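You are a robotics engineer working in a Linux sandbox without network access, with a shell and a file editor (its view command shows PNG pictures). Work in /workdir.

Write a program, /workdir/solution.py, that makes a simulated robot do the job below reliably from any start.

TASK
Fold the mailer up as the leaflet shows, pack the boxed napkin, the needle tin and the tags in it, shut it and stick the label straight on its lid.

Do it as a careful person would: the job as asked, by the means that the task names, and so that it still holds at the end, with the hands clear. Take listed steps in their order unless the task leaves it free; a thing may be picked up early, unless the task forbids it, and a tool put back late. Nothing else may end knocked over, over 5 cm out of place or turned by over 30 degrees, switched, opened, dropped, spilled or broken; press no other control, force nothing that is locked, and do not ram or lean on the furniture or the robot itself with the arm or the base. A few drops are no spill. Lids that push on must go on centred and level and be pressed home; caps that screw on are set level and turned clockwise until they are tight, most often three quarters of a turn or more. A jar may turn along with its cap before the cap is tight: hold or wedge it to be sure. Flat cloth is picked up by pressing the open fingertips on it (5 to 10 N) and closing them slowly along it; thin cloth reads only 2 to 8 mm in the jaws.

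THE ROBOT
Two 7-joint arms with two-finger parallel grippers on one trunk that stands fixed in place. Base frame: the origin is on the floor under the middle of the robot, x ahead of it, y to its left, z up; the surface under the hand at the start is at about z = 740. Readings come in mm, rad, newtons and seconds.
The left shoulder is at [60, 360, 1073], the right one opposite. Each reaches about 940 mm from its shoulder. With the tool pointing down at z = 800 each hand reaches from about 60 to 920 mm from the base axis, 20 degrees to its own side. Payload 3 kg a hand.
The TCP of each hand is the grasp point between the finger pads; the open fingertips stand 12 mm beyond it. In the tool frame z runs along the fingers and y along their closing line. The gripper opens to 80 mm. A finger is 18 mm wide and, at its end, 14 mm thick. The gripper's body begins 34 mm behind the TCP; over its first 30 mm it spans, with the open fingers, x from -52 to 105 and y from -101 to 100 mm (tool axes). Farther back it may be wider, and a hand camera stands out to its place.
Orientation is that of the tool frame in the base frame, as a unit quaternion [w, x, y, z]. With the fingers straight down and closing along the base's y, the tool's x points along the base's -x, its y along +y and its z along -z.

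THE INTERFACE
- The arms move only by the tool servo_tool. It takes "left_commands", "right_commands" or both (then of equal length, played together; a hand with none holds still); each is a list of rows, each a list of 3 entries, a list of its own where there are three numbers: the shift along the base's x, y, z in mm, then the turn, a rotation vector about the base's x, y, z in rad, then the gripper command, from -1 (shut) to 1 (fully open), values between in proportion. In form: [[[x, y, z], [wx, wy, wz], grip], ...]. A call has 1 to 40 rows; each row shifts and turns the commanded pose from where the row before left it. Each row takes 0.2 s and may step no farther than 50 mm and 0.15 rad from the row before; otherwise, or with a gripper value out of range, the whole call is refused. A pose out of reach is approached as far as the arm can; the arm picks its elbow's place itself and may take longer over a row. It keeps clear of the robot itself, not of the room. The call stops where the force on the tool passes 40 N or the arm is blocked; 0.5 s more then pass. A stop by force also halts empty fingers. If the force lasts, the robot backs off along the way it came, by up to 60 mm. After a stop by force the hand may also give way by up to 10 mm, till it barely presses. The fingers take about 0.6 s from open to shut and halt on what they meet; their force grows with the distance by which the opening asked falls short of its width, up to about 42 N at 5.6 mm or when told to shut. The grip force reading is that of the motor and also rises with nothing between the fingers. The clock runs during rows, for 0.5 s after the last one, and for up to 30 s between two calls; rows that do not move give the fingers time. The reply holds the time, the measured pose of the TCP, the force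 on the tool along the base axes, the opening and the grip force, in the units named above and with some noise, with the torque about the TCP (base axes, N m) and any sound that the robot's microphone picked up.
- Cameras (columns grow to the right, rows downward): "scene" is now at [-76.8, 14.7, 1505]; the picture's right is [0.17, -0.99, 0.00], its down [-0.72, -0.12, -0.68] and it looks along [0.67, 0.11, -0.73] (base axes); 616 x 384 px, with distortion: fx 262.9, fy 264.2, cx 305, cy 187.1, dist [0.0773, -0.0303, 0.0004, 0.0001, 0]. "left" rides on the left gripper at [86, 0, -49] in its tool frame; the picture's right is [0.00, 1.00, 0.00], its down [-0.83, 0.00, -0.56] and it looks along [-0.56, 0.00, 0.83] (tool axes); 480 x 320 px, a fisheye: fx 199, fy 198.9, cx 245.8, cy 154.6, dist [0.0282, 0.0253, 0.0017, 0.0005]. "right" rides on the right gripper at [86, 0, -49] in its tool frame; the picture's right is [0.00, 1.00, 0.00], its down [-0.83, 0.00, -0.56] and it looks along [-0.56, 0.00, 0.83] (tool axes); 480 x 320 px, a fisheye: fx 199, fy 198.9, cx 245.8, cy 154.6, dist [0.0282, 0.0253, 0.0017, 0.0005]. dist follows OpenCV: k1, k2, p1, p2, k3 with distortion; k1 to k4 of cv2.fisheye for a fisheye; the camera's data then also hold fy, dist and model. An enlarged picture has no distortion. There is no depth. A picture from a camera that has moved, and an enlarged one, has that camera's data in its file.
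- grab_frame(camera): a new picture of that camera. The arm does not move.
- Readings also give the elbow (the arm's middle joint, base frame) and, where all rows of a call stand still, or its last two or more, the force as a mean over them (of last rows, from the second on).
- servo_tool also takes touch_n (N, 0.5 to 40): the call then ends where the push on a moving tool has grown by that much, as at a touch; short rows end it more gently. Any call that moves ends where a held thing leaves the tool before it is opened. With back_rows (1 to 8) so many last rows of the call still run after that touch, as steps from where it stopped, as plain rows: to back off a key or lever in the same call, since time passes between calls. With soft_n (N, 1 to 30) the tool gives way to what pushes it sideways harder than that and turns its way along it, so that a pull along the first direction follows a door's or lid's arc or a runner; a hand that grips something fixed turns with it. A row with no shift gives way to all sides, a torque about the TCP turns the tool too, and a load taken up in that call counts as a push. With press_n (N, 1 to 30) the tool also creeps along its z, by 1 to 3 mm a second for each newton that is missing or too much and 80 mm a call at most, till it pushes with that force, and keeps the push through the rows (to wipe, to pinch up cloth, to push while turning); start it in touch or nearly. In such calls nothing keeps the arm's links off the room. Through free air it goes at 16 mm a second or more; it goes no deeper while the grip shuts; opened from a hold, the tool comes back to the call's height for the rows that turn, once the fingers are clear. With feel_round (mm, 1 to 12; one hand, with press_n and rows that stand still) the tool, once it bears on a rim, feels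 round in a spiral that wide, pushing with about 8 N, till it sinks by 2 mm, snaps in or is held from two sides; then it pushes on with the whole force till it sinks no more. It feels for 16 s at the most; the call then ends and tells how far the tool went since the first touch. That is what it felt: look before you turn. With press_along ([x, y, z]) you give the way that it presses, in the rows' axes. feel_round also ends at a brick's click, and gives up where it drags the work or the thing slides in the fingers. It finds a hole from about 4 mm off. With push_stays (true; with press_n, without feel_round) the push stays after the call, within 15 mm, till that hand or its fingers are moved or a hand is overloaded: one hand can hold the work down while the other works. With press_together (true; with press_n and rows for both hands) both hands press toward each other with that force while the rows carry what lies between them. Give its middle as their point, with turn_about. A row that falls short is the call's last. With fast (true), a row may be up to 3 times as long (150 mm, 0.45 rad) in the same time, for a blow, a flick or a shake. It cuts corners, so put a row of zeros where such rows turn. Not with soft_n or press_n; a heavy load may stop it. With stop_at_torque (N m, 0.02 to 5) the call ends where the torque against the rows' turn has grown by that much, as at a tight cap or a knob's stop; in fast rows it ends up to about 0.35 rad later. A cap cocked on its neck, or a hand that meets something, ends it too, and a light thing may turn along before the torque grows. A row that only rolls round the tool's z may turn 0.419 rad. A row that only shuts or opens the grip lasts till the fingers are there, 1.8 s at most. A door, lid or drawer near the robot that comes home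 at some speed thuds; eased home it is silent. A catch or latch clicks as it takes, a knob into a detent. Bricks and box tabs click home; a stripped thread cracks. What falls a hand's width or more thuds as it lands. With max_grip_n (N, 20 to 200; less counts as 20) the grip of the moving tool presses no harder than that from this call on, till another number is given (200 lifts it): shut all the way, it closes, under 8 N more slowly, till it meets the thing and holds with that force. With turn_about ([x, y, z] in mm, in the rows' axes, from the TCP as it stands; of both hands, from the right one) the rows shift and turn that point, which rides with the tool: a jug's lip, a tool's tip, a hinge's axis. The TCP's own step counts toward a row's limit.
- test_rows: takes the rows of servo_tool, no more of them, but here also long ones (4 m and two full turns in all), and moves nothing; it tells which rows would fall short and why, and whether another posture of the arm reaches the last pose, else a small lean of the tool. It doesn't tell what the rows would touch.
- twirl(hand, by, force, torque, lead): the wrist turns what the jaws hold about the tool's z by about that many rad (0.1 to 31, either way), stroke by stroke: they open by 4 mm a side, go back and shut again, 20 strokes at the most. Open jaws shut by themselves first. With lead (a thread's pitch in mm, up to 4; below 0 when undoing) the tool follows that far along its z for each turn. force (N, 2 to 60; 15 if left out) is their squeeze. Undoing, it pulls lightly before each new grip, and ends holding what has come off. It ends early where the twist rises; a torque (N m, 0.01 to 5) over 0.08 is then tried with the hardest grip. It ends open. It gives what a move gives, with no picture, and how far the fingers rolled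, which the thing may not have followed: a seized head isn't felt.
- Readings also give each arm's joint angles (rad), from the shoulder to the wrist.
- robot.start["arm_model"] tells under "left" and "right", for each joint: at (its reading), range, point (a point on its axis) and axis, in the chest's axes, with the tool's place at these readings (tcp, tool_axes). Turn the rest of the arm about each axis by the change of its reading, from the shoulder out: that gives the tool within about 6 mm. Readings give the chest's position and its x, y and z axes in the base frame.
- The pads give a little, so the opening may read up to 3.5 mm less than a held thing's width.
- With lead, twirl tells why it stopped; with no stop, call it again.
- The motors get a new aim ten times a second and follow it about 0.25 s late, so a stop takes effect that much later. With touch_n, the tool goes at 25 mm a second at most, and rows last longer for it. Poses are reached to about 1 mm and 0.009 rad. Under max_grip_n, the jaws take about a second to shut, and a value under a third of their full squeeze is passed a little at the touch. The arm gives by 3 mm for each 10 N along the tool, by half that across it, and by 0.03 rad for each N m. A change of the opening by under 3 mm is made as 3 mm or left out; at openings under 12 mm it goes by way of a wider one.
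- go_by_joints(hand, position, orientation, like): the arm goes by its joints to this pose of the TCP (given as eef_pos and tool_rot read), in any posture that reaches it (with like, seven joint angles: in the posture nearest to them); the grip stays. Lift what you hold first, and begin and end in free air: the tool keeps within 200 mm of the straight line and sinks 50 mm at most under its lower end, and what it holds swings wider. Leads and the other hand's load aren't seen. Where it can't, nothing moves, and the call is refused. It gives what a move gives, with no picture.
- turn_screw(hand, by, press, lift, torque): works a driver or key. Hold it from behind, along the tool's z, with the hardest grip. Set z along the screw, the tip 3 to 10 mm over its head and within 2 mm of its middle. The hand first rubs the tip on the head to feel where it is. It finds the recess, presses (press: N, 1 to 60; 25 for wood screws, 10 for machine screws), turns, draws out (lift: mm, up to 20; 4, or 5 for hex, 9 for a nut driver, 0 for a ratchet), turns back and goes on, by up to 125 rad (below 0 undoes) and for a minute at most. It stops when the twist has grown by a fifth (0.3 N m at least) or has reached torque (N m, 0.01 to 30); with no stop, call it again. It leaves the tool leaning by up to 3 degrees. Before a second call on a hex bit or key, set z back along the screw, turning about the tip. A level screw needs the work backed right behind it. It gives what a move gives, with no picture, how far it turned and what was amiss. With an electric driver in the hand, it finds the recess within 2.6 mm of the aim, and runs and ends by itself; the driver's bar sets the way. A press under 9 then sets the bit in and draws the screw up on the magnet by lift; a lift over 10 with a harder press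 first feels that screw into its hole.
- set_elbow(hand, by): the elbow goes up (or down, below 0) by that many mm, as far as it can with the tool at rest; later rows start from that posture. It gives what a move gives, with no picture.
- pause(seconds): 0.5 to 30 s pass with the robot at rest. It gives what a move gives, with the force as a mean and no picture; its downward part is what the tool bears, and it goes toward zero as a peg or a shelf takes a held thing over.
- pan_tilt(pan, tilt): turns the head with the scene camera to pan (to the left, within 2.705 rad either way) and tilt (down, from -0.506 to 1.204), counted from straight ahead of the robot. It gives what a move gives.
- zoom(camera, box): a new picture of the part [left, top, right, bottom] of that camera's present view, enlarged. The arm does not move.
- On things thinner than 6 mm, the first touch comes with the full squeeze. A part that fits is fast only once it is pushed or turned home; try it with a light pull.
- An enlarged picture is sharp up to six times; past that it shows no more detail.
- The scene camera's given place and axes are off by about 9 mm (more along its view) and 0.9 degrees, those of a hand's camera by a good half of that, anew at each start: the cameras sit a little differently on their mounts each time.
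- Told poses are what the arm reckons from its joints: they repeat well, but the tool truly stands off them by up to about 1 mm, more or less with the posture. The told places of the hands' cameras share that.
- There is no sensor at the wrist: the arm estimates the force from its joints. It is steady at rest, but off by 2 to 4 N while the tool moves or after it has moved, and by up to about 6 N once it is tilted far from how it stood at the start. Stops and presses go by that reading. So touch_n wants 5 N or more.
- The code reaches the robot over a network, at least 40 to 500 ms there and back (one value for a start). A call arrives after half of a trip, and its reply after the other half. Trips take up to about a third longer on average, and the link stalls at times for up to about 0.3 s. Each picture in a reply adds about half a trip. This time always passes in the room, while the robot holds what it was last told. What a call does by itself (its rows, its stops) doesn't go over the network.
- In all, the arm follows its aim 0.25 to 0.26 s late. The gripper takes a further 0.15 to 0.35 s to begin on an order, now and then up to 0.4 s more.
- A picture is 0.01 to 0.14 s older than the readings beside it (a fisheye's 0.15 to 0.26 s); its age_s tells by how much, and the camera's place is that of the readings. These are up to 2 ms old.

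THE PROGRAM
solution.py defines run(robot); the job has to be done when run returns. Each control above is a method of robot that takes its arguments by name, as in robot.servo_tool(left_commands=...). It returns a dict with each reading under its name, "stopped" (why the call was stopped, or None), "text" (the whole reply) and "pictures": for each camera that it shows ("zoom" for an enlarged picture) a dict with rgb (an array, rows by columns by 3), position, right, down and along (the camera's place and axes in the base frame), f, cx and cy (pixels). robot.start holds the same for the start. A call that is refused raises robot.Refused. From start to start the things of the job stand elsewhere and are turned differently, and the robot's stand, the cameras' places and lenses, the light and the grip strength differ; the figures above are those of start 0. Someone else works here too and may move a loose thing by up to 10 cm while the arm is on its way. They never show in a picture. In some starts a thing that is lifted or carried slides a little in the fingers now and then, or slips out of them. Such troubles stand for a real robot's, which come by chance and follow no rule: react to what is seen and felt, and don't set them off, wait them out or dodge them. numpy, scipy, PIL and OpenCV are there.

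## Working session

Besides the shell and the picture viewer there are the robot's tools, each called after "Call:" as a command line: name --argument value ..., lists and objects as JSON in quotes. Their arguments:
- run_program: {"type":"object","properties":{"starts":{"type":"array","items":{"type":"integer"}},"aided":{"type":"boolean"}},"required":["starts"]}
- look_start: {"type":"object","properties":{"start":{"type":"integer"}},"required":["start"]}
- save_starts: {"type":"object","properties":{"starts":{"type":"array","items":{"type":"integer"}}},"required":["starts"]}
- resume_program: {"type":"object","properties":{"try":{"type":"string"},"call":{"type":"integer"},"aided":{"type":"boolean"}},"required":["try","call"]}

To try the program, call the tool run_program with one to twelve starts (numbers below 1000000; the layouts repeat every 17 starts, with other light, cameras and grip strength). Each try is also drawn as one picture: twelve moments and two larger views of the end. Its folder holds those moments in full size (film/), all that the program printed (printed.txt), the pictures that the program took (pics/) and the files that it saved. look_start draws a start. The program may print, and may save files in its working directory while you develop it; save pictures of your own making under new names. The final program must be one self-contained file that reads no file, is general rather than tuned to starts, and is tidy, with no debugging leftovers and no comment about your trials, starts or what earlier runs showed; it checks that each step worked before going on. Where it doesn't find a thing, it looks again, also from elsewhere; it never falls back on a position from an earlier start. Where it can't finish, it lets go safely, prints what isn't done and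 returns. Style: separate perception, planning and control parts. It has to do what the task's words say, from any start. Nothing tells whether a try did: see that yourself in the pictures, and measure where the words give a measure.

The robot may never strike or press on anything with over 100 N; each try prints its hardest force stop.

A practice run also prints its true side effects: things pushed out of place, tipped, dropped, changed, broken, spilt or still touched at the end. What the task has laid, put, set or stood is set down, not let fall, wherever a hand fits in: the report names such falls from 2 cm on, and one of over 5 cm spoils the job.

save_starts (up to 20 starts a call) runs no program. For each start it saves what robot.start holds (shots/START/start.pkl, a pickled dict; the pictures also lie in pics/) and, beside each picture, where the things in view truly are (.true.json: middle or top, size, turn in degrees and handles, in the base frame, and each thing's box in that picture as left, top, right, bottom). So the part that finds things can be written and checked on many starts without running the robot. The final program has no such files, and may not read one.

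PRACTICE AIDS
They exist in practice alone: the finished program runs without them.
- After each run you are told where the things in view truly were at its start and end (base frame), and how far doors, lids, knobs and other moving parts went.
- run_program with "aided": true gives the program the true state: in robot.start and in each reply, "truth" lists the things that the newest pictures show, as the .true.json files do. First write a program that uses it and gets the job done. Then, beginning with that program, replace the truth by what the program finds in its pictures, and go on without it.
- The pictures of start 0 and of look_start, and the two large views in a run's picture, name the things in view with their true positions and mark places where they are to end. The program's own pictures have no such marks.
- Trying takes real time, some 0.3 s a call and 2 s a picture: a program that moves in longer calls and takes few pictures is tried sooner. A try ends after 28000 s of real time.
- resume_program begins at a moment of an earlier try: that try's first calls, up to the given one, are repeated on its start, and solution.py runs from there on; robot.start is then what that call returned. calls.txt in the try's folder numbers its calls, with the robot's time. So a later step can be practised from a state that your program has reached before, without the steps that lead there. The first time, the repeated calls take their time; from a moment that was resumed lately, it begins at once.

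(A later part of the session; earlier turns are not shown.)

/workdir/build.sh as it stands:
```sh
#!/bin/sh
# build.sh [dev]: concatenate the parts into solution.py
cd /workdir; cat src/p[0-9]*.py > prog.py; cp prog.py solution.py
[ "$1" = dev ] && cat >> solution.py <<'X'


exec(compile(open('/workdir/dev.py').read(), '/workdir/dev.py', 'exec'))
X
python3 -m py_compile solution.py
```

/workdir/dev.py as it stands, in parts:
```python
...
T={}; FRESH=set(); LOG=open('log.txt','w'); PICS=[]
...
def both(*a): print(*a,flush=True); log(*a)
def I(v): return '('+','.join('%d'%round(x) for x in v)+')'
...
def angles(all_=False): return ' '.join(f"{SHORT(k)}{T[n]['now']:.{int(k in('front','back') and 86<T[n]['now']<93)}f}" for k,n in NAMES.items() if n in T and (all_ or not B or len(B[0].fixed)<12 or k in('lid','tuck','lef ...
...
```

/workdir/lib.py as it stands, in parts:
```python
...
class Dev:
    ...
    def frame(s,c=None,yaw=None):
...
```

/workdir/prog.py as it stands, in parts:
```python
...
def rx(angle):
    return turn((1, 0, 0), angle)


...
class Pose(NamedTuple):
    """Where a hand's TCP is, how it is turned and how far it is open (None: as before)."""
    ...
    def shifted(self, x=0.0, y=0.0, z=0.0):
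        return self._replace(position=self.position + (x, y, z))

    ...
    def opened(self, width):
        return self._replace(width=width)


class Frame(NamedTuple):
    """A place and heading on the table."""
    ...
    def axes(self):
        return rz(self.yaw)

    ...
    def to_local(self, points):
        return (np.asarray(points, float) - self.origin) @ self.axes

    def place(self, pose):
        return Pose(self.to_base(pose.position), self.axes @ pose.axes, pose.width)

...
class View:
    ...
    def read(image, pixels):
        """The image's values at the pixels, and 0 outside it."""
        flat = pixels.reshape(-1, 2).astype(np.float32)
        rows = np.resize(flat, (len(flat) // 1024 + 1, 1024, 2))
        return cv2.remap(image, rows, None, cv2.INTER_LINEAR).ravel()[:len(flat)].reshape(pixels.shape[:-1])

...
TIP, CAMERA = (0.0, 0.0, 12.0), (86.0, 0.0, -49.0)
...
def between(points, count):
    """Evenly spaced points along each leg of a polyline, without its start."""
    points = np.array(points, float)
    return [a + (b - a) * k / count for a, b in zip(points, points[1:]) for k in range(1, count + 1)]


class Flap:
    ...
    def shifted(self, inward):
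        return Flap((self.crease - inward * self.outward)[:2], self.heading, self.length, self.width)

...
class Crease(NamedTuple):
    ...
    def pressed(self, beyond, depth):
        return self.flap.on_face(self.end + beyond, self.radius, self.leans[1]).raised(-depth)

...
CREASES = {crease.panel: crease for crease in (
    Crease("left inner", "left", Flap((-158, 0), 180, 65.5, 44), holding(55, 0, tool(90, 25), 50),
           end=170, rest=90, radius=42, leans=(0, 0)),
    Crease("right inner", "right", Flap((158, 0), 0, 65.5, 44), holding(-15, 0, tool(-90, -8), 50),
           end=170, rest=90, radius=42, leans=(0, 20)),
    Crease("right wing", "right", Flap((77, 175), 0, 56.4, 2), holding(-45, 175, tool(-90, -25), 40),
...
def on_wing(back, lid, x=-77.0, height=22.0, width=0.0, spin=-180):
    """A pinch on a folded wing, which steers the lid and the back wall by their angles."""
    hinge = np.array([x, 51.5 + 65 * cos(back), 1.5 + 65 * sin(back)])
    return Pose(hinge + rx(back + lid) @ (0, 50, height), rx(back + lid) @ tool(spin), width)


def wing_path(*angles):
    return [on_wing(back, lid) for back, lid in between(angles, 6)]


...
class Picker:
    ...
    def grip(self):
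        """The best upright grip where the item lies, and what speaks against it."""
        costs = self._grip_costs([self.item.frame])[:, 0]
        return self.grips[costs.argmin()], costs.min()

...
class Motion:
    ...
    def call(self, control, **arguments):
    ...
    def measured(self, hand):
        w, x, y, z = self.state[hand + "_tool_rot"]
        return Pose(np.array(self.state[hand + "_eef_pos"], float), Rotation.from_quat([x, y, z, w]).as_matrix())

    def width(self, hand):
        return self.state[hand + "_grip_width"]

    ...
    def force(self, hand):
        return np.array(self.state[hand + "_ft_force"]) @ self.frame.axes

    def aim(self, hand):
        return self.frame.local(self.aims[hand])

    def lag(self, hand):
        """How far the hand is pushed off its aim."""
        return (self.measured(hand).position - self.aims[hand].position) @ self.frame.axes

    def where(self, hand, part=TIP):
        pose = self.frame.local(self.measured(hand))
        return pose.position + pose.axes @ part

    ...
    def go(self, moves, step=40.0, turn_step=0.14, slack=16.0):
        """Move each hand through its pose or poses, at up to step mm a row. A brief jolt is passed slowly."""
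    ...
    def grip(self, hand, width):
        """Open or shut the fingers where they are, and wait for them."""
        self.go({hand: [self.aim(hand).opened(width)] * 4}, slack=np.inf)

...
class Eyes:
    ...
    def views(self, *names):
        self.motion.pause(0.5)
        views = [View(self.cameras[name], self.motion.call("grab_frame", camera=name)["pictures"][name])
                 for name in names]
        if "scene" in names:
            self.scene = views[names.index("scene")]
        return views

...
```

```bash
cd /workdir && cat src/p1_geometry.py | sed -n 95,255p; cat src/p5_planner.py | sed -n 1,110p
```

```text
        return np.array([self.x, self.y, TABLE_Z])

    @property
    def axes(self):
        return rz(self.yaw)

    def to_base(self, points):
        return self.origin + np.asarray(points, float) @ self.axes.T

    def to_local(self, points):
        return (np.asarray(points, float) - self.origin) @ self.axes

    def place(self, pose):
        return Pose(self.to_base(pose.position), self.axes @ pose.axes, pose.width)

    def local(self, pose):
        return Pose(self.to_local(pose.position), self.axes.T @ pose.axes, pose.width)

    def moved(self, x, y, yaw=0.0):
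        return Frame(*self.to_base((x, y, 0))[:2], self.yaw + yaw)

    def toward(self, other, share):
        return Frame(self.x + share * (other.x - self.x), self.y + share * (other.y - self.y),
                     self.yaw + share * wrap(other.yaw - self.yaw))

    def offset(self, other, radius=150.0):
        """How far apart the two frames put points within the radius."""
        return np.hypot(self.x - other.x, self.y - other.y) + radius * abs(np.radians(wrap(self.yaw - other.yaw)))


BASE = Frame(0.0, 0.0, 0.0)


def to_base_all(frames, points):
    """The points as each row (x, y, yaw) of frames places them."""
    x, y, yaw = np.asarray(frames, float).T[:, :, None]
    px, py, pz = np.asarray(points, float).T
    return np.stack([x + cos(yaw) * px - sin(yaw) * py, y + sin(yaw) * px + cos(yaw) * py, 0 * x + TABLE_Z + pz], -1)


class Block(NamedTuple):
    """An upright box about the origin of a frame."""

    frame: Frame
    length: float
    width: float
    bottom: float
    top: float

    def corners(self):
        return self.frame.to_base(grid((-self.length / 2, self.length / 2), (-self.width / 2, self.width / 2),
                                       (self.bottom, self.top)))

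    def rim(self, spacing):
        """Points round the block in its own frame, and the outward direction at each."""
        return rim_samples(self._replace(frame=BASE).corners()[[0, 2, 6, 4], :2], spacing)

    def distance(self, points):
        """How far the points are from the block and from the space under it."""
        beyond = np.abs(self.frame.to_local(points)) - (self.length / 2, self.width / 2, self.top)
        return np.linalg.norm(np.maximum(beyond, 0), axis=-1) + np.minimum(beyond.max(-1), 0)


def rim_samples(polygon, spacing):
    """Points along a convex polygon, and its outward direction at each."""
    polygon = np.array(polygon, float)
    points, outward = [], []
    for start, end in zip(polygon, np.roll(polygon, -1, 0)):
        count = max(1, round(np.linalg.norm(end - start) / spacing))
        normal = unit((end - start)[::-1] * (1, -1))
        normal *= np.sign(normal @ (start - polygon.mean(0)))
        points += [start + (end - start) * (k + 0.5) / count for k in range(count)]
        outward += [normal] * count
    return np.array(points), np.array(outward)


class Panel(NamedTuple):
    parent: str
    crease: tuple
    axis: tuple
    outline: list


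def mailer_panels():
    def mirrored(points, sx=1, sy=1):
        return [(sx * x, sy * y) for x, y in points]

    def across(half):
        return half + mirrored(half[::-1], sx=-1)

    def along(half):
        return half + mirrored(half[::-1], sy=-1)

    ear = [(85, 54.5), (132.4, 54.5), (132.4, 98), (108, 113.4), (85, 113.4)]
    wing = [(77, 118.5), (99, 128), (119, 143.5), (133.4, 163), (133.4, 190.4), (77, 211.2)]
    panels = {
        "base": Panel(None, (0, 0), (1, 0, 0), across([(88.2, -51.5), (88.2, 51.5)])),
        "front": Panel("base", (0, -51.5), (-1, 0, 0), across([(85, -116.5), (85, -51.5)])),
        "back": Panel("base", (0, 51.5), (1, 0, 0), across([(85, 51.5), (85, 116.5)])),
        "lid": Panel("back", (0, 116.5), (1, 0, 0), across([(77, 116.5), (77, 216.4)])),
        "tuck": Panel("lid", (0, 216.4), (1, 0, 0), across([(72.3, 216.4), (72.3, 257), (67, 270.5), (55, 276.4)])),
    }
    for sign, side in ((-1, "left"), (1, "right")):
        for name, parent, x, outline in (
                ("front ear", "front", 85, mirrored(ear, sy=-1)),
                ("back ear", "back", 85, ear),
                ("wing", "lid", 77, wing),
                ("outer", "base", 88.2, along([(88.2, 52.5), (153.5, 52.5)])),
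                ("top", side + " outer", 153.5, along([(153.5, 49), (160.3, 49)])),
                ("inner", side + " top", 160.3, along([(160.3, 48.6), (223.2, 45.6)]))):
            panels[f"{side} {name}"] = Panel(parent, (sign * x, 0), (0, -sign, 0), mirrored(outline, sx=sign))
    return panels


class Mailer:
    """The card's panels, hinged at their creases. Folds are angles by panel name."""

    CARD = 3.0
    PANELS = mailer_panels()
    SAMPLES = [rim_samples(panel.outline, 7.0) for panel in PANELS.values()]
    RIM = np.concatenate([points for points, _ in SAMPLES])
    OUTWARD = np.concatenate([outward for _, outward in SAMPLES])
    OWNER = np.concatenate([[k] * len(points) for k, (points, _) in enumerate(SAMPLES)])

    def __init__(self, folds):
        placed = {None: (np.array([0, 0, self.CARD / 2]), np.eye(3))}
        for name, panel in self.PANELS.items():
            origin, axes = placed[panel.parent]
            crease = np.array([*panel.crease, 0.0])
            fold = turn(panel.axis, folds.get(name, 0.0))
            placed[name] = origin + axes @ (crease - fold @ crease), axes @ fold
        self.origins, self.axes = (np.array([placed[name][k] for name in self.PANELS]) for k in (0, 1))

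    def points(self, owners, flat, height=0.0):
        """Where points of the flat blank have come to."""
        flat = np.column_stack([flat, np.broadcast_to(height, len(flat))])
        return self.origins[owners] + np.einsum("nij,nj->ni", self.axes[owners], flat)

    def rim(self, outside=0.0, height=0.0):
        return self.points(self.OWNER, self.RIM + outside * self.OUTWARD, height)


BOARD_TOP, FEEDER_TOP, ITEM_HEIGHT, LID_TOP = 6.0, 81.0, 16.0, 68.0
LABEL_WIDTH, LABEL_LENGTH = 50.0, 75.0
ITEMS = {"boxed napkin": (120.0, 50.0), "needle tin": (55.0, 33.0), "tags": (55.0, 38.0)}


def feeder_under(label):
    """The feeder, given the label that it offers. The label's free end points along its -y."""
    return Block(label.frame.moved(0, 46), 120.0, 118.0, BOARD_TOP, FEEDER_TOP)


def open_box(frame):
    """The room that the formed box takes up, with its lid laid back."""
    return Block(frame.moved(0, 60), 182.0, 228.0, 0.0, 125.0)


def resting(item, board):
    """The item at the height of what it lies on."""
    bottom = BOARD_TOP if board.distance(item.corners() * (1, 1, 0) + (0, 0, TABLE_Z)).min() < -3 else 0.0
    return item._replace(bottom=bottom, top=bottom + ITEM_HEIGHT)


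# =============================================================================
# Planning: where to work, and how to take things
# =============================================================================

class Planner:
    """Weighs poses by the arms' reach and by the room that the hands and the card have."""

    def __init__(self, arms, room, things):
        self.arms, self.room, self.things = arms, room, things

    def crowding(self, points, margin, blocks=None, radius=0.0):
        """0 for a set of points or balls that has the margin all round, and 1 where it touches."""
        gap = self.room.clearance(points).min(-1)
        for block in self.things.values() if blocks is None else blocks:
            gap = np.minimum(gap, block.distance(points).min(-1))
        return (np.maximum(margin + radius - gap, 0) / margin) ** 2

    def hand_cost(self, hand, pose, frames, margin=20.0, blocks=None):
        """What speaks against a pose, in each row of frames."""
        points = to_base_all(frames, np.vstack([pose.position, pose.position + pose.axes.T, hand_points(pose)]))
        axes = np.swapaxes(points[:, 1:4] - points[:, :1], 1, 2)
        housing = self.arms[hand].upright(points[:, 0], axes).housing
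        return (self.arms[hand].strain(points[:, 0], axes) + self.crowding(points[:, 4:], margin, blocks)
                + self.crowding(housing, margin, blocks, WRIST_RADIUS))

    def card_cost(self, frames, folds):
        """What speaks against the mailer lying in each row of frames."""
        rim = Mailer(folds).rim()
        middle = to_base_all(frames, [rim.mean(0)])[:, 0, 0]
        overhang = np.maximum(self.room.edge + 75 - middle, 0)
        return self.crowding(to_base_all(frames, rim[::4]), 15.0) + (overhang / 25) ** 2

    def task_cost(self, task, frames, folds):
        cost = self.card_cost(frames, folds)
        cost += (np.maximum(self.room.edge + 22 - to_base_all(frames, task.borne)[..., 0].min(1), 0) / 20) ** 2
        return cost + sum(self.hand_cost(hand, pose, frames) for hand, pose in task.poses)

    def placement(self, task, folds, now):
        """Where the mailer is to lie for the task: now, if that is about as good as any place."""
        def cost(frames):
            off = np.column_stack([frames[:, :2] - task.nominal[:2], wrap(frames[:, 2] - task.nominal.yaw)])
            way = sum(self.card_cost(np.array([now.toward(Frame(*frame), share) for frame in frames]), folds)
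                      for share in (0.4, 0.7))
            return ((off / (70, 70, 14)) ** 2).sum(1) + 6 * self.task_cost(task, frames, folds) + way

        frames = task.nominal + grid(np.arange(-75, 126, 25), np.arange(-100, 126, 25), np.arange(-24, 25, 8))
        frames = frames[cost(frames).argmin()] + grid((-16, -8, 0, 8, 16), (-16, -8, 0, 8, 16), (-5, -2.5, 0, 2.5, 5))
        costs = cost(frames)
        return now if cost(np.array([now]))[0] < costs.min() + 0.7 else Frame(*frames[costs.argmin()])

    def cage(self, now, goal):
        """A pose for each hand, in opposite notches of the flat blank, that can take it to the goal."""
        way = np.array([now.toward(goal, share) for share in np.linspace(0, 1, 5)])
        options = []
        for diagonal in (-1, 1):
            chosen, total = {}, 0.0
            for hand, side in SIDES.items():
                away = unit(now.to_local(self.arms[hand].shoulder)[:2])
                poses = [(in_corner(side, side * diagonal, tool(spin, *(lean * away))), lean)
                         for spin in (0, 90, 180, 270) for lean in (0, 12, 24)]
                costs = [self.hand_cost(hand, pose, way).max() + lean / 25 + 0.1 * self._twist(hand, pose, way)
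                         for pose, lean in poses]
                chosen[hand], total = poses[np.argmin(costs)][0], total + min(costs)
            options.append((total, diagonal, chosen))
        return min(options)[2]

    def _twist(self, hand, pose, way):
        """How far the wrist is rolled from the middle of its range on a way; a jump over its stop counts heavily."""
        arm = self.arms[hand]
        rolls = np.array([arm.posture(Frame(*frame).place(pose))[6] for frame in way])
        return np.abs(rolls - arm.limits[6].mean()).max() + 100 * (np.ptp(rolls) > np.pi)

    def carrier(self, now, goal, handles):
        """The one of the handles (hand, pose) by which the mailer can best be slid to the goal."""
        way = np.array([now.toward(goal, share) for share in np.linspace(0, 1, 4)])
        return min(handles, key=lambda handle: self.hand_cost(*handle, way).max() + 0.05 * self._twist(*handle, way))

    def posture(self, hand, poses):
        """Joint angles for the first pose from which all can be reached in a row, and the least room on that way."""
        arm, best = self.arms[hand], (None, -1.0)
        for elbow, twist, roll in itertools.product((0, -0.7, 0.7), (0, -1.6, 1.6), (-2.3, -0.8, 0.7)):
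            way = [arm.posture(poses[0]) * (1, 1, 0, 1, 0, 1, 0) + (-elbow, 0, elbow, 0, twist, 0, roll)]
            for pose in poses:
                if way[-1] is not None:
                    way.append(arm.solve(pose, way[-1]))
            if way[-1] is not None:
                joints = np.concatenate([arm.forward(angles)[1][3:] for angles in way[1:]])
                room = min(*map(arm.room, way[1:]), (self.room.clearance(joints).min() - 70) / 150)
                best = max(best, (way[1], room), key=lambda option: option[1])
        return best

    def label_grip(self):
        """The slant at which the right hand can best take the label."""
        label = self.things["label"].frame

        def merit(grip):
            poses = [label.place(pose) for pose in grip.taking()]
            crowding = self.crowding(hand_points(poses[1])[None], 30.0, [])[0]
            room = min(self.posture("right", poses)[1], 0.4)
            return room - crowding - abs(grip.slant) / 300 - 0.1 * (grip.slant > 15)

        return max((LabelGrip(slant, slant / 4.5) for slant in (0, -15, 15, -30, 30, -45, 45, -55)), key=merit)


class Picker:
    """Plans how the right hand gets an item into the box."""

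    def __init__(self, planner, name, box):
```

```bash
cd /workdir && ls runs | tail -20; for d in runs/09[0-9]*; do echo $d $(grep -c "TROUBLE" $d/log.txt 2>/dev/null) $(grep "TROUBLE" $d/log.txt 2>/dev/null | grep -c "_ears:"); done; sed -n 305,318p runs/099_start25/calls.txt; grep -h "front_and_back:18[0-9][0-9]" runs/099_start17/log.txt runs/099_start26/log.txt runs/099_start18/log.txt | sed -e 's/  */ /g' | cut -c1-130
```

```text
089_start0
089_start10
090_start10
091_start10
092_start10
093_start10
094_start10
095_start0
095_start10
095_start9
096_start9
097_start0
098_start0
098_start14
098_start2
098_start3
099_start17
099_start18
099_start25
099_start26
runs/090_start10 6 0
runs/091_start10 0 0
runs/092_start10 0 0
runs/093_start10 0 0
runs/094_start10 0 0
runs/095_start0 5 3
runs/095_start10 0 0
runs/095_start9 4 0
runs/096_start9 12 0
runs/097_start0 4 0
runs/098_start0 21 1
runs/098_start14 23 0
runs/098_start2 2 0
runs/098_start3 16 0
runs/099_start17 2 1
runs/099_start18 4 0
runs/099_start25 4 4
runs/099_start26 7 0
305 519.3 s go_by_joints
306 520.2 s servo_tool
307 521.5 s pause
308 521.7 s grab_frame
309 523.2 s servo_tool
310 526.1 s servo_tool
311 528.2 s servo_tool
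312 536.3 s servo_tool
313 538.8 s servo_tool
314 543.0 s servo_tool
315 547.5 s servo_tool
316 556.2 s servo_tool
317 558.4 s servo_tool
318 560.3 s servo_tool
 front_and_back:1886 t462 r at(0,-13,27) lag(0,2,10) F(1,-5,14) w44 | F147 lfe-28 lw102 rfe-28
 front_and_back:1888 t482 l at(-77,131,65) lag(0,1,0) F(-2,7,1) w3 | F151 B59 L-62 T67 lfe-37 lw90 rfe-37
 front_and_back:1889 t484 l at(-77,156,40) lag(0,-1,0) F(1,-1,0) w3 | F151 B30 L-35 T67 lfe-38 lw90 rfe-38
 front_and_back:1890 t488 r at(0,-78,43) lag(0,-1,0) F(0,-3,0) w44 | F89.9 B27 L-32 T67 lfe-19 lw89 rfe-19 rw103
 front_and_back:1895 t493 r at(-26,-63,7) lag(-1,-1,1) F(-1,-3,-1) w44 | F89.9 B27 L-32 T67 li90 lfe-19 lw89 rfe-19
 front_and_back:1896 t503 l at(-76,38,55) lag(1,4,10) F(0,12,30) w3 | F103 B146 L-138 T67 lt6 li90 lfe-19 lbe-18 lw90
 front_and_back:1899 t505 l at(-77,33,52) lag(0,4,7) F(0,15,22) w3 | F112 B149 L-140 T67 lt6 li90 lfe-19 lbe-29 lw90
 front_and_back:1899 t506 l at(-76,29,52) lag(0,5,7) F(0,16,21) w3 | F127 B150 L-140 T67 lt6 li90 lfe-19 lbe-34 lw90
 front_and_back:1899 t507 l at(-77,25,52) lag(0,5,7) F(0,16,20) w3 | F136 B151 L-140 T67 lt6 li90 lfe-19 lbe-37 lw90
 front_and_back:1899 t509 l at(-77,22,51) lag(0,5,6) F(0,18,19) w3 | F137 B152 L-140 T67 lt6 li90 lfe-19 lbe-41 lw90
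 front_and_back:1886 t545 r at(-1,-13,27) lag(-1,2,10) F(-3,-6,14) w44 | F148 lfe-28 rfe-28 rw103
 front_and_back:1888 t567 l at(-78,134,66) lag(-1,4,1) F(-1,8,-1) w3 | F151 B56 L-57 T67 lfe-37 lw90 rfe-37
 front_and_back:1889 t570 l at(-77,156,40) lag(0,0,0) F(0,-1,-1) w3 | F151 B27 L-30 T67 lfe-38 lw90 rfe-38
 front_and_back:1890 t574 r at(-1,-77,44) lag(-1,0,1) F(1,-2,0) w44 | F90.0 B25 L-28 T67 lfe-19 lw90 rfe-19 rw103
 front_and_back:1895 t579 r at(-25,-61,7) lag(0,0,1) F(-1,-3,0) w44 | F89.9 B25 L-28 T67 lfe-19 lw90 rfe-19 rw103
 front_and_back:1896 t590 l at(-76,40,55) lag(1,5,10) F(-1,13,21) w3 | F96 B146 L-137 T67 lt5 li85 lfe-19 lbe-18 lw90
 front_and_back:1899 t591 l at(-76,33,52) lag(1,4,7) F(0,13,14) w3 | F113 B150 L-140 T67 lt5 li85 lfe-19 lbe-29 lw90
 front_and_back:1899 t593 l at(-76,30,52) lag(1,6,7) F(0,13,14) w3 | F124 B151 L-140 T67 lt5 li85 lfe-19 lbe-36 lw90
 front_and_back:1899 t594 l at(-76,24,52) lag(1,4,7) F(1,11,13) w3 | F138 B151 L-140 T67 lt5 li85 lfe-19 lbe-39 lw90
 front_and_back:1899 t596 l at(-77,22,52) lag(0,6,7) F(1,14,11) w3 | F137 B152 L-140 T67 lt5 li85 lfe-19 lbe-41 lw90
 front_and_back:1886 t484 r at(0,-13,26) lag(0,1,9) F(0,-3,16) w44 | F149 lfe-33 lw101 rfe-33
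 front_and_back:1888 t505 l at(-76,133,65) lag(1,3,1) F(-2,5,-1) w3 | F155 B56 L-60 T67 lfe-54 lw90 rfe-54
 front_and_back:1889 t508 l at(-76,156,41) lag(1,0,0) F(1,-3,-1) w3 | F154 B30 L-34 T67 lfe-51 lw90 rfe-51
 front_and_back:1890 t512 r at(0,-78,43) lag(0,0,0) F(0,0,0) w44 | F92.3 B26 L-31 T67 lfe-28 lw89 rfe-28 rw103
 front_and_back:1895 t516 r at(-25,-61,7) lag(0,0,0) F(0,0,0) w44 | F92.2 B25 L-30 T67 lt4 lfe-28 lw89 rfe-28
 front_and_back:1896 t527 l at(-76,39,55) lag(1,4,10) F(-2,14,29) w3 | F106 B147 L-138 T67 lt4 li87 lfe-28 lbe-20 lw90
 front_and_back:1899 t528 l at(-76,34,52) lag(1,5,7) F(0,15,22) w3 | F116 B150 L-140 T67 lt4 li87 lfe-28 lbe-32 lw90
 front_and_back:1899 t530 l at(-75,29,52) lag(2,5,7) F(-1,14,18) w3 | F132 B151 L-140 T67 lt4 li87 lfe-28 lbe-39 lw90
 front_and_back:1899 t531 l at(-75,25,52) lag(2,5,7) F(-1,16,18) w3 | F137 B152 L-140 T67 lt4 li87 lfe-28 lbe-42 lw90
 front_and_back:1899 t533 l at(-76,23,51) lag(1,7,6) F(-1,19,18) w3 | F137 B153 L-140 T67 lt4 li87 lfe-28 lbe-44 lw90
```

```bash
cd /workdir && cat > exp1.py <<'E'
def rep(tag):
    b.eyes.views("left")
    both(tag,'t%.0f'%motion.state['time'],'ff',motion.state['left_finger_force'],'w %.1f'%motion.width('left'),'at',I(motion.where('left')),'lag',I(motion.lag('left')),'F',I(motion.force('left')),'Tq',np.round(np.array(motion.state['left_wrist_torque'])@motion.frame.axes,2).tolist(),angles(),I(motion.frame.to_local(T['mailer']['centre'])[:2]))
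front=CREASES['front']
motion.aims['left']=motion.frame.place(on_wing(0,0,-74,22,0))
motion.aims['right']=motion.measured('right').opened(44)
rep('start')
P=wing_path((0,0),(22,0),(35,-45),(65,-72))
for k in range(0,18,2):
    motion.go({'left':P[k:k+2]},step=4,turn_step=0.05); rep('k%d'%k)
E
echo '{"exp":"exp1.py"}' > cfg.json; ./build.sh dev
```

```text
(no output)
```

Call:
resume_program --try "099_start25" --call 311 --aided true

```text
start 25: the program ran to its end; ended at 558 s after 31 calls; force stops 0; side effects: mailer front is still touched; mailer left dust is still touched; picture: runs/100_start25/film.png
truly, at the start (base frame, mm): mailer middle [631.0, 234.0, 741.0], turned -37.0 degrees; boxed napkin middle [682.0, -138.0, 754.0], turned 99.0 degrees; mailer inside top [633.0, 238.0, 743.0], turned -37.0 degrees; needle tin middle [768.0, -176.0, 754.0], turned 92.0 degrees; tags middle [756.0, -81.0, 754.0], turned 101.0 degrees; label middle [588.0, -150.0, 821.0], turned 97.0 degrees; label feeder middle [543.0, -155.0, 783.0], turned 97.0 degrees; mailer left front ear middle [495.0, 234.0, 741.0], turned to -0.0 degrees (shut 90.0, open 0.0); mailer front wall middle [580.0, 168.0, 741.0], turned to 0.0 degrees (shut 90.0, open 0.0); mailer left outer wall middle [535.0, 308.0, 741.0], turned to -0.0 degrees (shut 90.0, open 0.0); mailer left wall top middle [506.0, 330.0, 741.0], turned to -0.0 degrees (shut 90.0, open 0.0); mailer left inner wall middle [479.0, 351.0, 741.0], turned to -0.0 degrees (shut 90.0, open 0.0); mailer right front ear middle [666.0, 104.0, 741.0], turned to -0.0 degrees (shut 90.0, open 0.0); order board middle [638.0, -143.0, 743.0], turned 97.0 degrees; mailer left back ear middle [596.0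, 365.0, 741.0], turned to 0.0 degrees (shut 90.0, open 0.0); mailer back wall middle [682.0, 301.0, 741.0], turned to -0.0 degrees (shut 90.0, open 0.0)
truly, at the end (base frame, mm): mailer middle [567.0, 220.0, 741.0], turned -31.0 degrees; mailer inside top [569.0, 223.0, 743.0], turned -31.0 degrees; label middle [588.0, -150.0, 821.0], turned 97.0 degrees; mailer left lid wing middle [577.0, 385.0, 815.0], turned to 89.9 degrees (shut 90.0, open 0.0); mailer front wall middle [555.0, 200.0, 756.0], turned to 153.0 degrees (shut 90.0, open 0.0); mailer lid middle [646.0, 351.0, 792.0], turned to -19.3 degrees (shut 90.0, open 0.0); mailer left back ear middle [515.0, 341.0, 759.0], turned to 0.3 degrees (shut 90.0, open 0.0); mailer back wall middle [608.0, 287.0, 760.0], turned to 34.7 degrees (shut 90.0, open 0.0); mailer left front ear middle [465.0, 245.0, 770.0], turned to -46.6 degrees (shut 90.0, open 0.0); mailer tuck flap middle [673.0, 395.0, 834.0], turned to 67.0 degrees (shut 90.0, open 0.0); mailer right front ear middle [637.0, 141.0, 770.0], turned to -46.6 degrees (shut 90.0, open 0.0); mailer left outer wall middle [463.0, 282.0, 742.0], turned to 0.3 degrees (shut 90.0, open 0.0); mailer right outer wall middle [671.0, 157.0, 742.0], turned to 0.1 degrees (shut 90.0, open 0.0); mailer right back ear middle [699.0, 230.0, 759.0], turned to 0.2 degrees (shut 90.0, open 0.0); mailer right lid wing middle [704.0, 309.0, 814.0], turned to 103.3 degrees (shut 90.0, open 0.0); mailer left wall top middle [433.0, 301.0, 742.0], turned to 4.9 degrees (shut 90.0, open 0.0)
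truly, parts that move: mailer left front ear turns from 90 (shut) to 0 (open) degrees: -0 at the start, -46.6 to -0 on the way, -46.6 at the end; mailer front wall turns from 90 (shut) to 0 (open) degrees: 0 at the start, -0.1 to 153.1 on the way, 153 at the end; mailer left outer wall turns from 90 (shut) to 0 (open) degrees: -0 at the start, -0 to 0.6 on the way, 0.3 at the end; mailer left wall top turns from 90 (shut) to 0 (open) degrees: -0 at the start, -1.4 to 17.3 on the way, 4.9 at the end; mailer left inner wall turns from 90 (shut) to 0 (open) degrees: -0 at the start, -0 to 154.5 on the way, 85.2 at the end; mailer right front ear turns from 90 (shut) to 0 (open) degrees: -0 at the start, -46.6 to 0.3 on the way, -46.6 at the end; mailer left back ear turns from 90 (shut) to 0 (open) degrees: 0 at the start, 0 to 0.3 on the way, 0.3 at the end; mailer back wall turns from 90 (shut) to 0 (open) degrees: -0 at the start, -0.1 to 34.7 on the way, 34.7 at the end
start t530 ff 21.0 w 2.7 at (-79,164,13) lag (-5,-2,1) F (-2,1,3) Tq [0.08, -0.03, -0.18] F149 T67 lfe-29 lw90 rfe-29 (0,0)
k0 t533 ff 21.1 w 2.7 at (-81,161,26) lag (-4,-3,0) F (1,-1,-1) Tq [0.31, 0.08, -0.01] F149 B7 T67 lfe-29 lw90 rfe-29 (-1,1)
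k2 t536 ff 21.2 w 2.7 at (-82,158,40) lag (-5,-3,-1) F (-1,2,-1) Tq [0.22, 0.19, -0.23] F149 B13 L2 T67 lfe-30 lw90 rfe-30 (-1,1)
k4 t539 ff 20.6 w 2.7 at (-81,152,53) lag (-4,-2,-1) F (-3,2,-4) Tq [0.17, 0.09, 0.05] F149 B20 L2 T67 lfe-30 lw90 rfe-30 (-1,1)
k6 t542 ff 20.9 w 2.7 at (-81,154,49) lag (-4,-3,-1) F (2,0,-2) Tq [0.14, 0.14, -0.06] F149 B20 L-4 T67 lfe-31 lw89 rfe-31 (-1,1)
k8 t545 ff 21.7 w 2.7 at (-81,155,44) lag (-4,-2,-1) F (-2,3,-3) Tq [0.37, 0.12, -0.1] F150 B18 L-9 T67 lfe-33 lw90 rfe-33 (-1,1)
k10 t548 ff 20.7 w 2.7 at (-82,155,39) lag (-5,-1,-1) F (-2,5,-3) Tq [0.45, 0.06, -0.11] F151 B18 L-17 T67 lfe-38 lw90 rfe-38 (-1,-1)
k12 t552 ff 21.1 w 2.7 at (-82,149,49) lag (-5,0,-1) F (0,6,-2) Tq [0.59, 0.25, -0.01] F153 B23 L-19 T67 lfe-44 lw90 rfe-44 (0,-1)
k14 t554 ff 21.1 w 2.7 at (-82,141,57) lag (-5,1,0) F (-4,7,-2) Tq [0.52, -0.02, 0.06] F153 B29 L-19 T67 lfe-46 lw90 rfe-46 (-1,-3)
k16 t558 ff 20.9 w 2.7 at (-82,132,66) lag (-5,2,1) F (-1,8,1) Tq [0.69, 0.2, -0.1] F153 B35 L-19 T67 lfe-47 lw90 rfe-47 (0,-4)
end F153 B35 L-19 T67 lt6 li90 lfe-47 lw90 rt3 ri87 rfe-47 rw103
```

```bash
cd /workdir && cat > exp1.py <<'E'
def rep(tag):
    b.eyes.views("left")
    both(tag,'t%.0f'%motion.state['time'],'ff',motion.state['left_finger_force'],'w %.1f'%motion.width('left'),'at',I(motion.where('left')),'lag',I(motion.lag('left')),'F',I(motion.force('left')),'Tq',np.round(np.array(motion.state['left_wrist_torque'])@motion.frame.axes,2).tolist(),angles(),I(motion.frame.to_local(T['mailer']['centre'])[:2]))
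motion.aims['left']=motion.measured('left').opened(0)
motion.aims['right']=motion.measured('right').opened(44)
m0=motion.frame; h=motion.measured('left'); w=on_wing(0,0,-74,22,0)
print('local',I(motion.aim('left').position))
rep('start')
for g in (30,40,60,199,200):
    r=motion.call('servo_tool',left_commands=[[[0,0,0],[0,0,0],-1]]*8,max_grip_n=g); rep('g%d'%g)
motion.grip('left',10); rep('open')
r=motion.call('servo_tool',left_commands=[[[0,0,0],[0,0,0],-1]]*10,max_grip_n=60); rep('g60')
motion.aims['left']=motion.aims['left'].opened(0)
motion.grip('left',10); rep('open')
r=motion.call('servo_tool',left_commands=[[[0,0,0],[0,0,0],-1]]*1,max_grip_n=200); rep('g200')
E
```

```text
(no output)
```

Call:
resume_program --try "099_start25" --call 311 --aided true

```text
start 25: the program ran to its end; ended at 564 s after 31 calls; force stops 0; side effects: mailer front is still touched; mailer left dust is still touched; picture: runs/101_start25/film.png
truly, at the start (base frame, mm): mailer middle [631.0, 234.0, 741.0], turned -37.0 degrees; boxed napkin middle [682.0, -138.0, 754.0], turned 99.0 degrees; mailer inside top [633.0, 238.0, 743.0], turned -37.0 degrees; needle tin middle [768.0, -176.0, 754.0], turned 92.0 degrees; tags middle [756.0, -81.0, 754.0], turned 101.0 degrees; label middle [588.0, -150.0, 821.0], turned 97.0 degrees; label feeder middle [543.0, -155.0, 783.0], turned 97.0 degrees; mailer left front ear middle [495.0, 234.0, 741.0], turned to -0.0 degrees (shut 90.0, open 0.0); mailer front wall middle [580.0, 168.0, 741.0], turned to 0.0 degrees (shut 90.0, open 0.0); mailer left outer wall middle [535.0, 308.0, 741.0], turned to -0.0 degrees (shut 90.0, open 0.0); mailer left wall top middle [506.0, 330.0, 741.0], turned to -0.0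 degrees (shut 90.0, open 0.0); mailer left inner wall middle [479.0, 351.0, 741.0], turned to -0.0 degrees (shut 90.0, open 0.0); mailer right front ear middle [666.0, 104.0, 741.0], turned to -0.0 degrees (shut 90.0, open 0.0); order board middle [638.0, -143.0, 743.0], turned 97.0 degrees; mailer left back ear middle [596.0, 365.0, 741.0], turned to 0.0 degrees (shut 90.0, open 0.0); mailer back wall middle [682.0, 301.0, 741.0], turned to -0.0 degrees (shut 90.0, open 0.0)
truly, at the end (base frame, mm): mailer middle [569.0, 223.0, 741.0], turned -33.0 degrees; mailer inside top [571.0, 227.0, 743.0], turned -33.0 degrees; label middle [588.0, -150.0, 821.0], turned 97.0 degrees; mailer left lid wing middle [594.0, 405.0, 765.0], turned to 90.1 degrees (shut 90.0, open 0.0); mailer front wall middle [556.0, 203.0, 758.0], turned to 149.1 degrees (shut 90.0, open 0.0); mailer lid middle [659.0, 363.0, 742.0], turned to -0.0 degrees (shut 90.0, open 0.0); mailer left back ear middle [523.0, 351.0, 742.0], turned to 0.3 degrees (shut 90.0, open 0.0); mailer tuck flap middle [692.0, 415.0, 768.0], turned to 67.0 degrees (shut 90.0, open 0.0); mailer left front ear middle [465.0, 254.0, 767.0], turned to -30.5 degrees (shut 90.0, open 0.0); mailer right front ear middle [641.0, 141.0, 767.0], turned to -30.5 degrees (shut 90.0, open 0.0); mailer back wall middle [614.0, 294.0, 742.0], turned to 0.1 degrees (shut 90.0, open 0.0); mailer left outer wall middle [467.0, 288.0, 742.0], turned to 0.3 degrees (shut 90.0, open 0.0); mailer right outer wall middle [671.0, 158.0, 742.0], turned to 0.2 degrees (shut 90.0, open 0.0); mailer right lid wing middle [719.0, 325.0, 765.0], turned to 103.3 degrees (shut 90.0, open 0.0); mailer right back ear middle [704.0, 235.0, 742.0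], turned to 0.2 degrees (shut 90.0, open 0.0); mailer left inner wall middle [434.0, 309.0, 774.0], turned to 85.1 degrees (shut 90.0, open 0.0)
truly, parts that move: mailer left front ear turns from 90 (shut) to 0 (open) degrees: -0 at the start, -30.5 to -0 on the way, -30.5 at the end; mailer front wall turns from 90 (shut) to 0 (open) degrees: 0 at the start, 0 to 149.1 on the way, 149.1 at the end; mailer left outer wall turns from 90 (shut) to 0 (open) degrees: -0 at the start, -0 to 0.3 on the way, 0.3 at the end; mailer left wall top turns from 90 (shut) to 0 (open) degrees: -0 at the start, -0 to -0 on the way, -0 at the end; mailer left inner wall turns from 90 (shut) to 0 (open) degrees: -0 at the start, -0 to 85.1 on the way, 85.1 at the end; mailer right front ear turns from 90 (shut) to 0 (open) degrees: -0 at the start, -30.5 to -0 on the way, -30.5 at the end; mailer left back ear turns from 90 (shut) to 0 (open) degrees: 0 at the start, 0 to 0.3 on the way, 0.3 at the end; mailer back wall turns from 90 (shut) to 0 (open) degrees: -0 at the start, -0 to 0.1 on the way, 0.1 at the end
local (-79,164,24)
start t530 ff 21.0 w 2.7 at (-79,164,13) lag (0,0,0) F (-2,1,3) Tq [0.09, -0.04, -0.19] F149 T67 li85 lfe-29 lw90 rfe-29 rw103 (0,0)
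g30 t534 ff 21.2 w 2.7 at (-79,164,13) lag (0,0,0) F (-2,1,3) Tq [0.07, -0.04, -0.19] F149 T67 li85 lfe-29 lw90 rfe-29 rw103 (0,0)
g40 t537 ff 21.3 w 2.7 at (-79,164,13) lag (0,0,0) F (-2,1,3) Tq [0.08, -0.05, -0.18] F149 T67 li85 lfe-29 lw90 rfe-29 rw103 (0,0)
g60 t541 ff 21.0 w 2.7 at (-79,164,13) lag (0,0,0) F (-2,1,3) Tq [0.07, -0.03, -0.18] F149 T67 li85 lfe-29 lw90 rfe-29 rw103 (0,0)
g199 t545 ff 20.9 w 2.7 at (-79,164,13) lag (0,0,0) F (-2,1,3) Tq [0.07, -0.03, -0.19] F149 T67 li85 lfe-30 lw90 rfe-30 rw103 (0,0)
g200 t549 ff 21.0 w 2.7 at (-79,164,13) lag (0,0,0) F (-2,1,3) Tq [0.08, -0.03, -0.18] F149 T67 li85 lfe-30 lw90 rfe-30 rw103 (0,0)
open t552 ff 0.1 w 9.5 at (-78,163,12) lag (1,-1,-1) F (1,-1,0) Tq [0.03, 0.16, -0.05] F149 T67 li85 lfe-30 lw90 rfe-30 rw103 (0,0)
g60 t557 ff 20.9 w 2.7 at (-78,163,12) lag (0,-1,-1) F (-1,-1,2) Tq [0.02, 0.11, -0.23] F149 T67 li85 lfe-30 lw90 rfe-30 rw103 (0,0)
open t560 ff 0.0 w 9.5 at (-78,163,12) lag (0,-1,0) F (0,-1,2) Tq [-0.02, 0.06, -0.01] F149 T67 li85 lfe-30 lw90 rfe-30 rw103 (0,0)
g200 t563 ff 21.1 w 2.7 at (-78,163,12) lag (0,-1,0) F (0,-1,2) Tq [0.01, 0.06, -0.16] F149 T67 li85 lfe-30 lw90 rfe-30 rw103 (0,0)
end F149 T67 lt6 li85 lfe-30 lw90 rt3 ri87 rfe-30 rw103
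```

```bash
cd /workdir && python3 - <<'E'
exec(open('prog.py').read())
np.set_printoptions(precision=1,suppress=True)
for a in ((0,0),(40,0),(28,-38)):
    p=on_wing(*a); print(a,p.position,'cam',p.position+p.axes@CAMERA,'wrist',p.position+p.axes@(0,0,-150))
p=CREASES['front'].pressed(4,6).shifted(y=-4); print(p.position,'cam',p.position+p.axes@CAMERA,'wrist',p.position+p.axes@(0,0,-150),'flank',p.position+p.axes@(0,100,-34))
E
cat > exp1.py <<'E'
def rep(tag):
    b.eyes.views("left")
    both(tag,'t%.0f'%motion.state['time'],'w %.1f'%motion.width('left'),'at',I(motion.where('left')),'lag',I(motion.lag('left')),'F',I(motion.force('left')),'Tq %.2f'%(np.array(motion.state['left_wrist_torque'])@motion.frame.axes)[0],angles(),I(motion.frame.to_local(T['mailer']['centre'])[:2]))
motion.aims['left']=motion.measured('left').opened(0)
motion.aims['right']=motion.measured('right').opened(44)
b.mailer=motion.frame=Frame(568.7,222.6,-32.1)
print('local',I(motion.aim('left').position))
def tw(back,lid,extra):
    p=on_wing(back,lid); return Pose(p.position,rx(-extra)@p.axes,0.0)
rep('start')
W=[(0,0,0),(22,0,0),(40,0,0),(27,-12,0),(27,-24,5),(28,-34,12),(35,-45,14),(48,-60,10),(65,-72,0),(34,-42,0)]
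for a,c in zip(W,W[1:]):
    motion.go({'left':[tw(*v) for v in between([a,c],4)]},step=4,turn_step=0.05); rep(str(c))
E
```

```text
(0, 0) [-77.  166.5  23.5] cam [-77.  252.5  72.5] wrist [-77.  166.5 173.5]
(40, 0) [-77.  125.5  92.3] cam [-77.  159.8 185.1] wrist [-77.   29.  207.2]
(28, -38) [-77. 162.  45.] cam [-77.  255.2  78.3] wrist [-77.  188.  192.7]
[  0.  -20.6  27.9] cam [   0.  -119.5   30.8] wrist [  0.  -91.  160.3] flank [-100.   -36.5   57.9]
```

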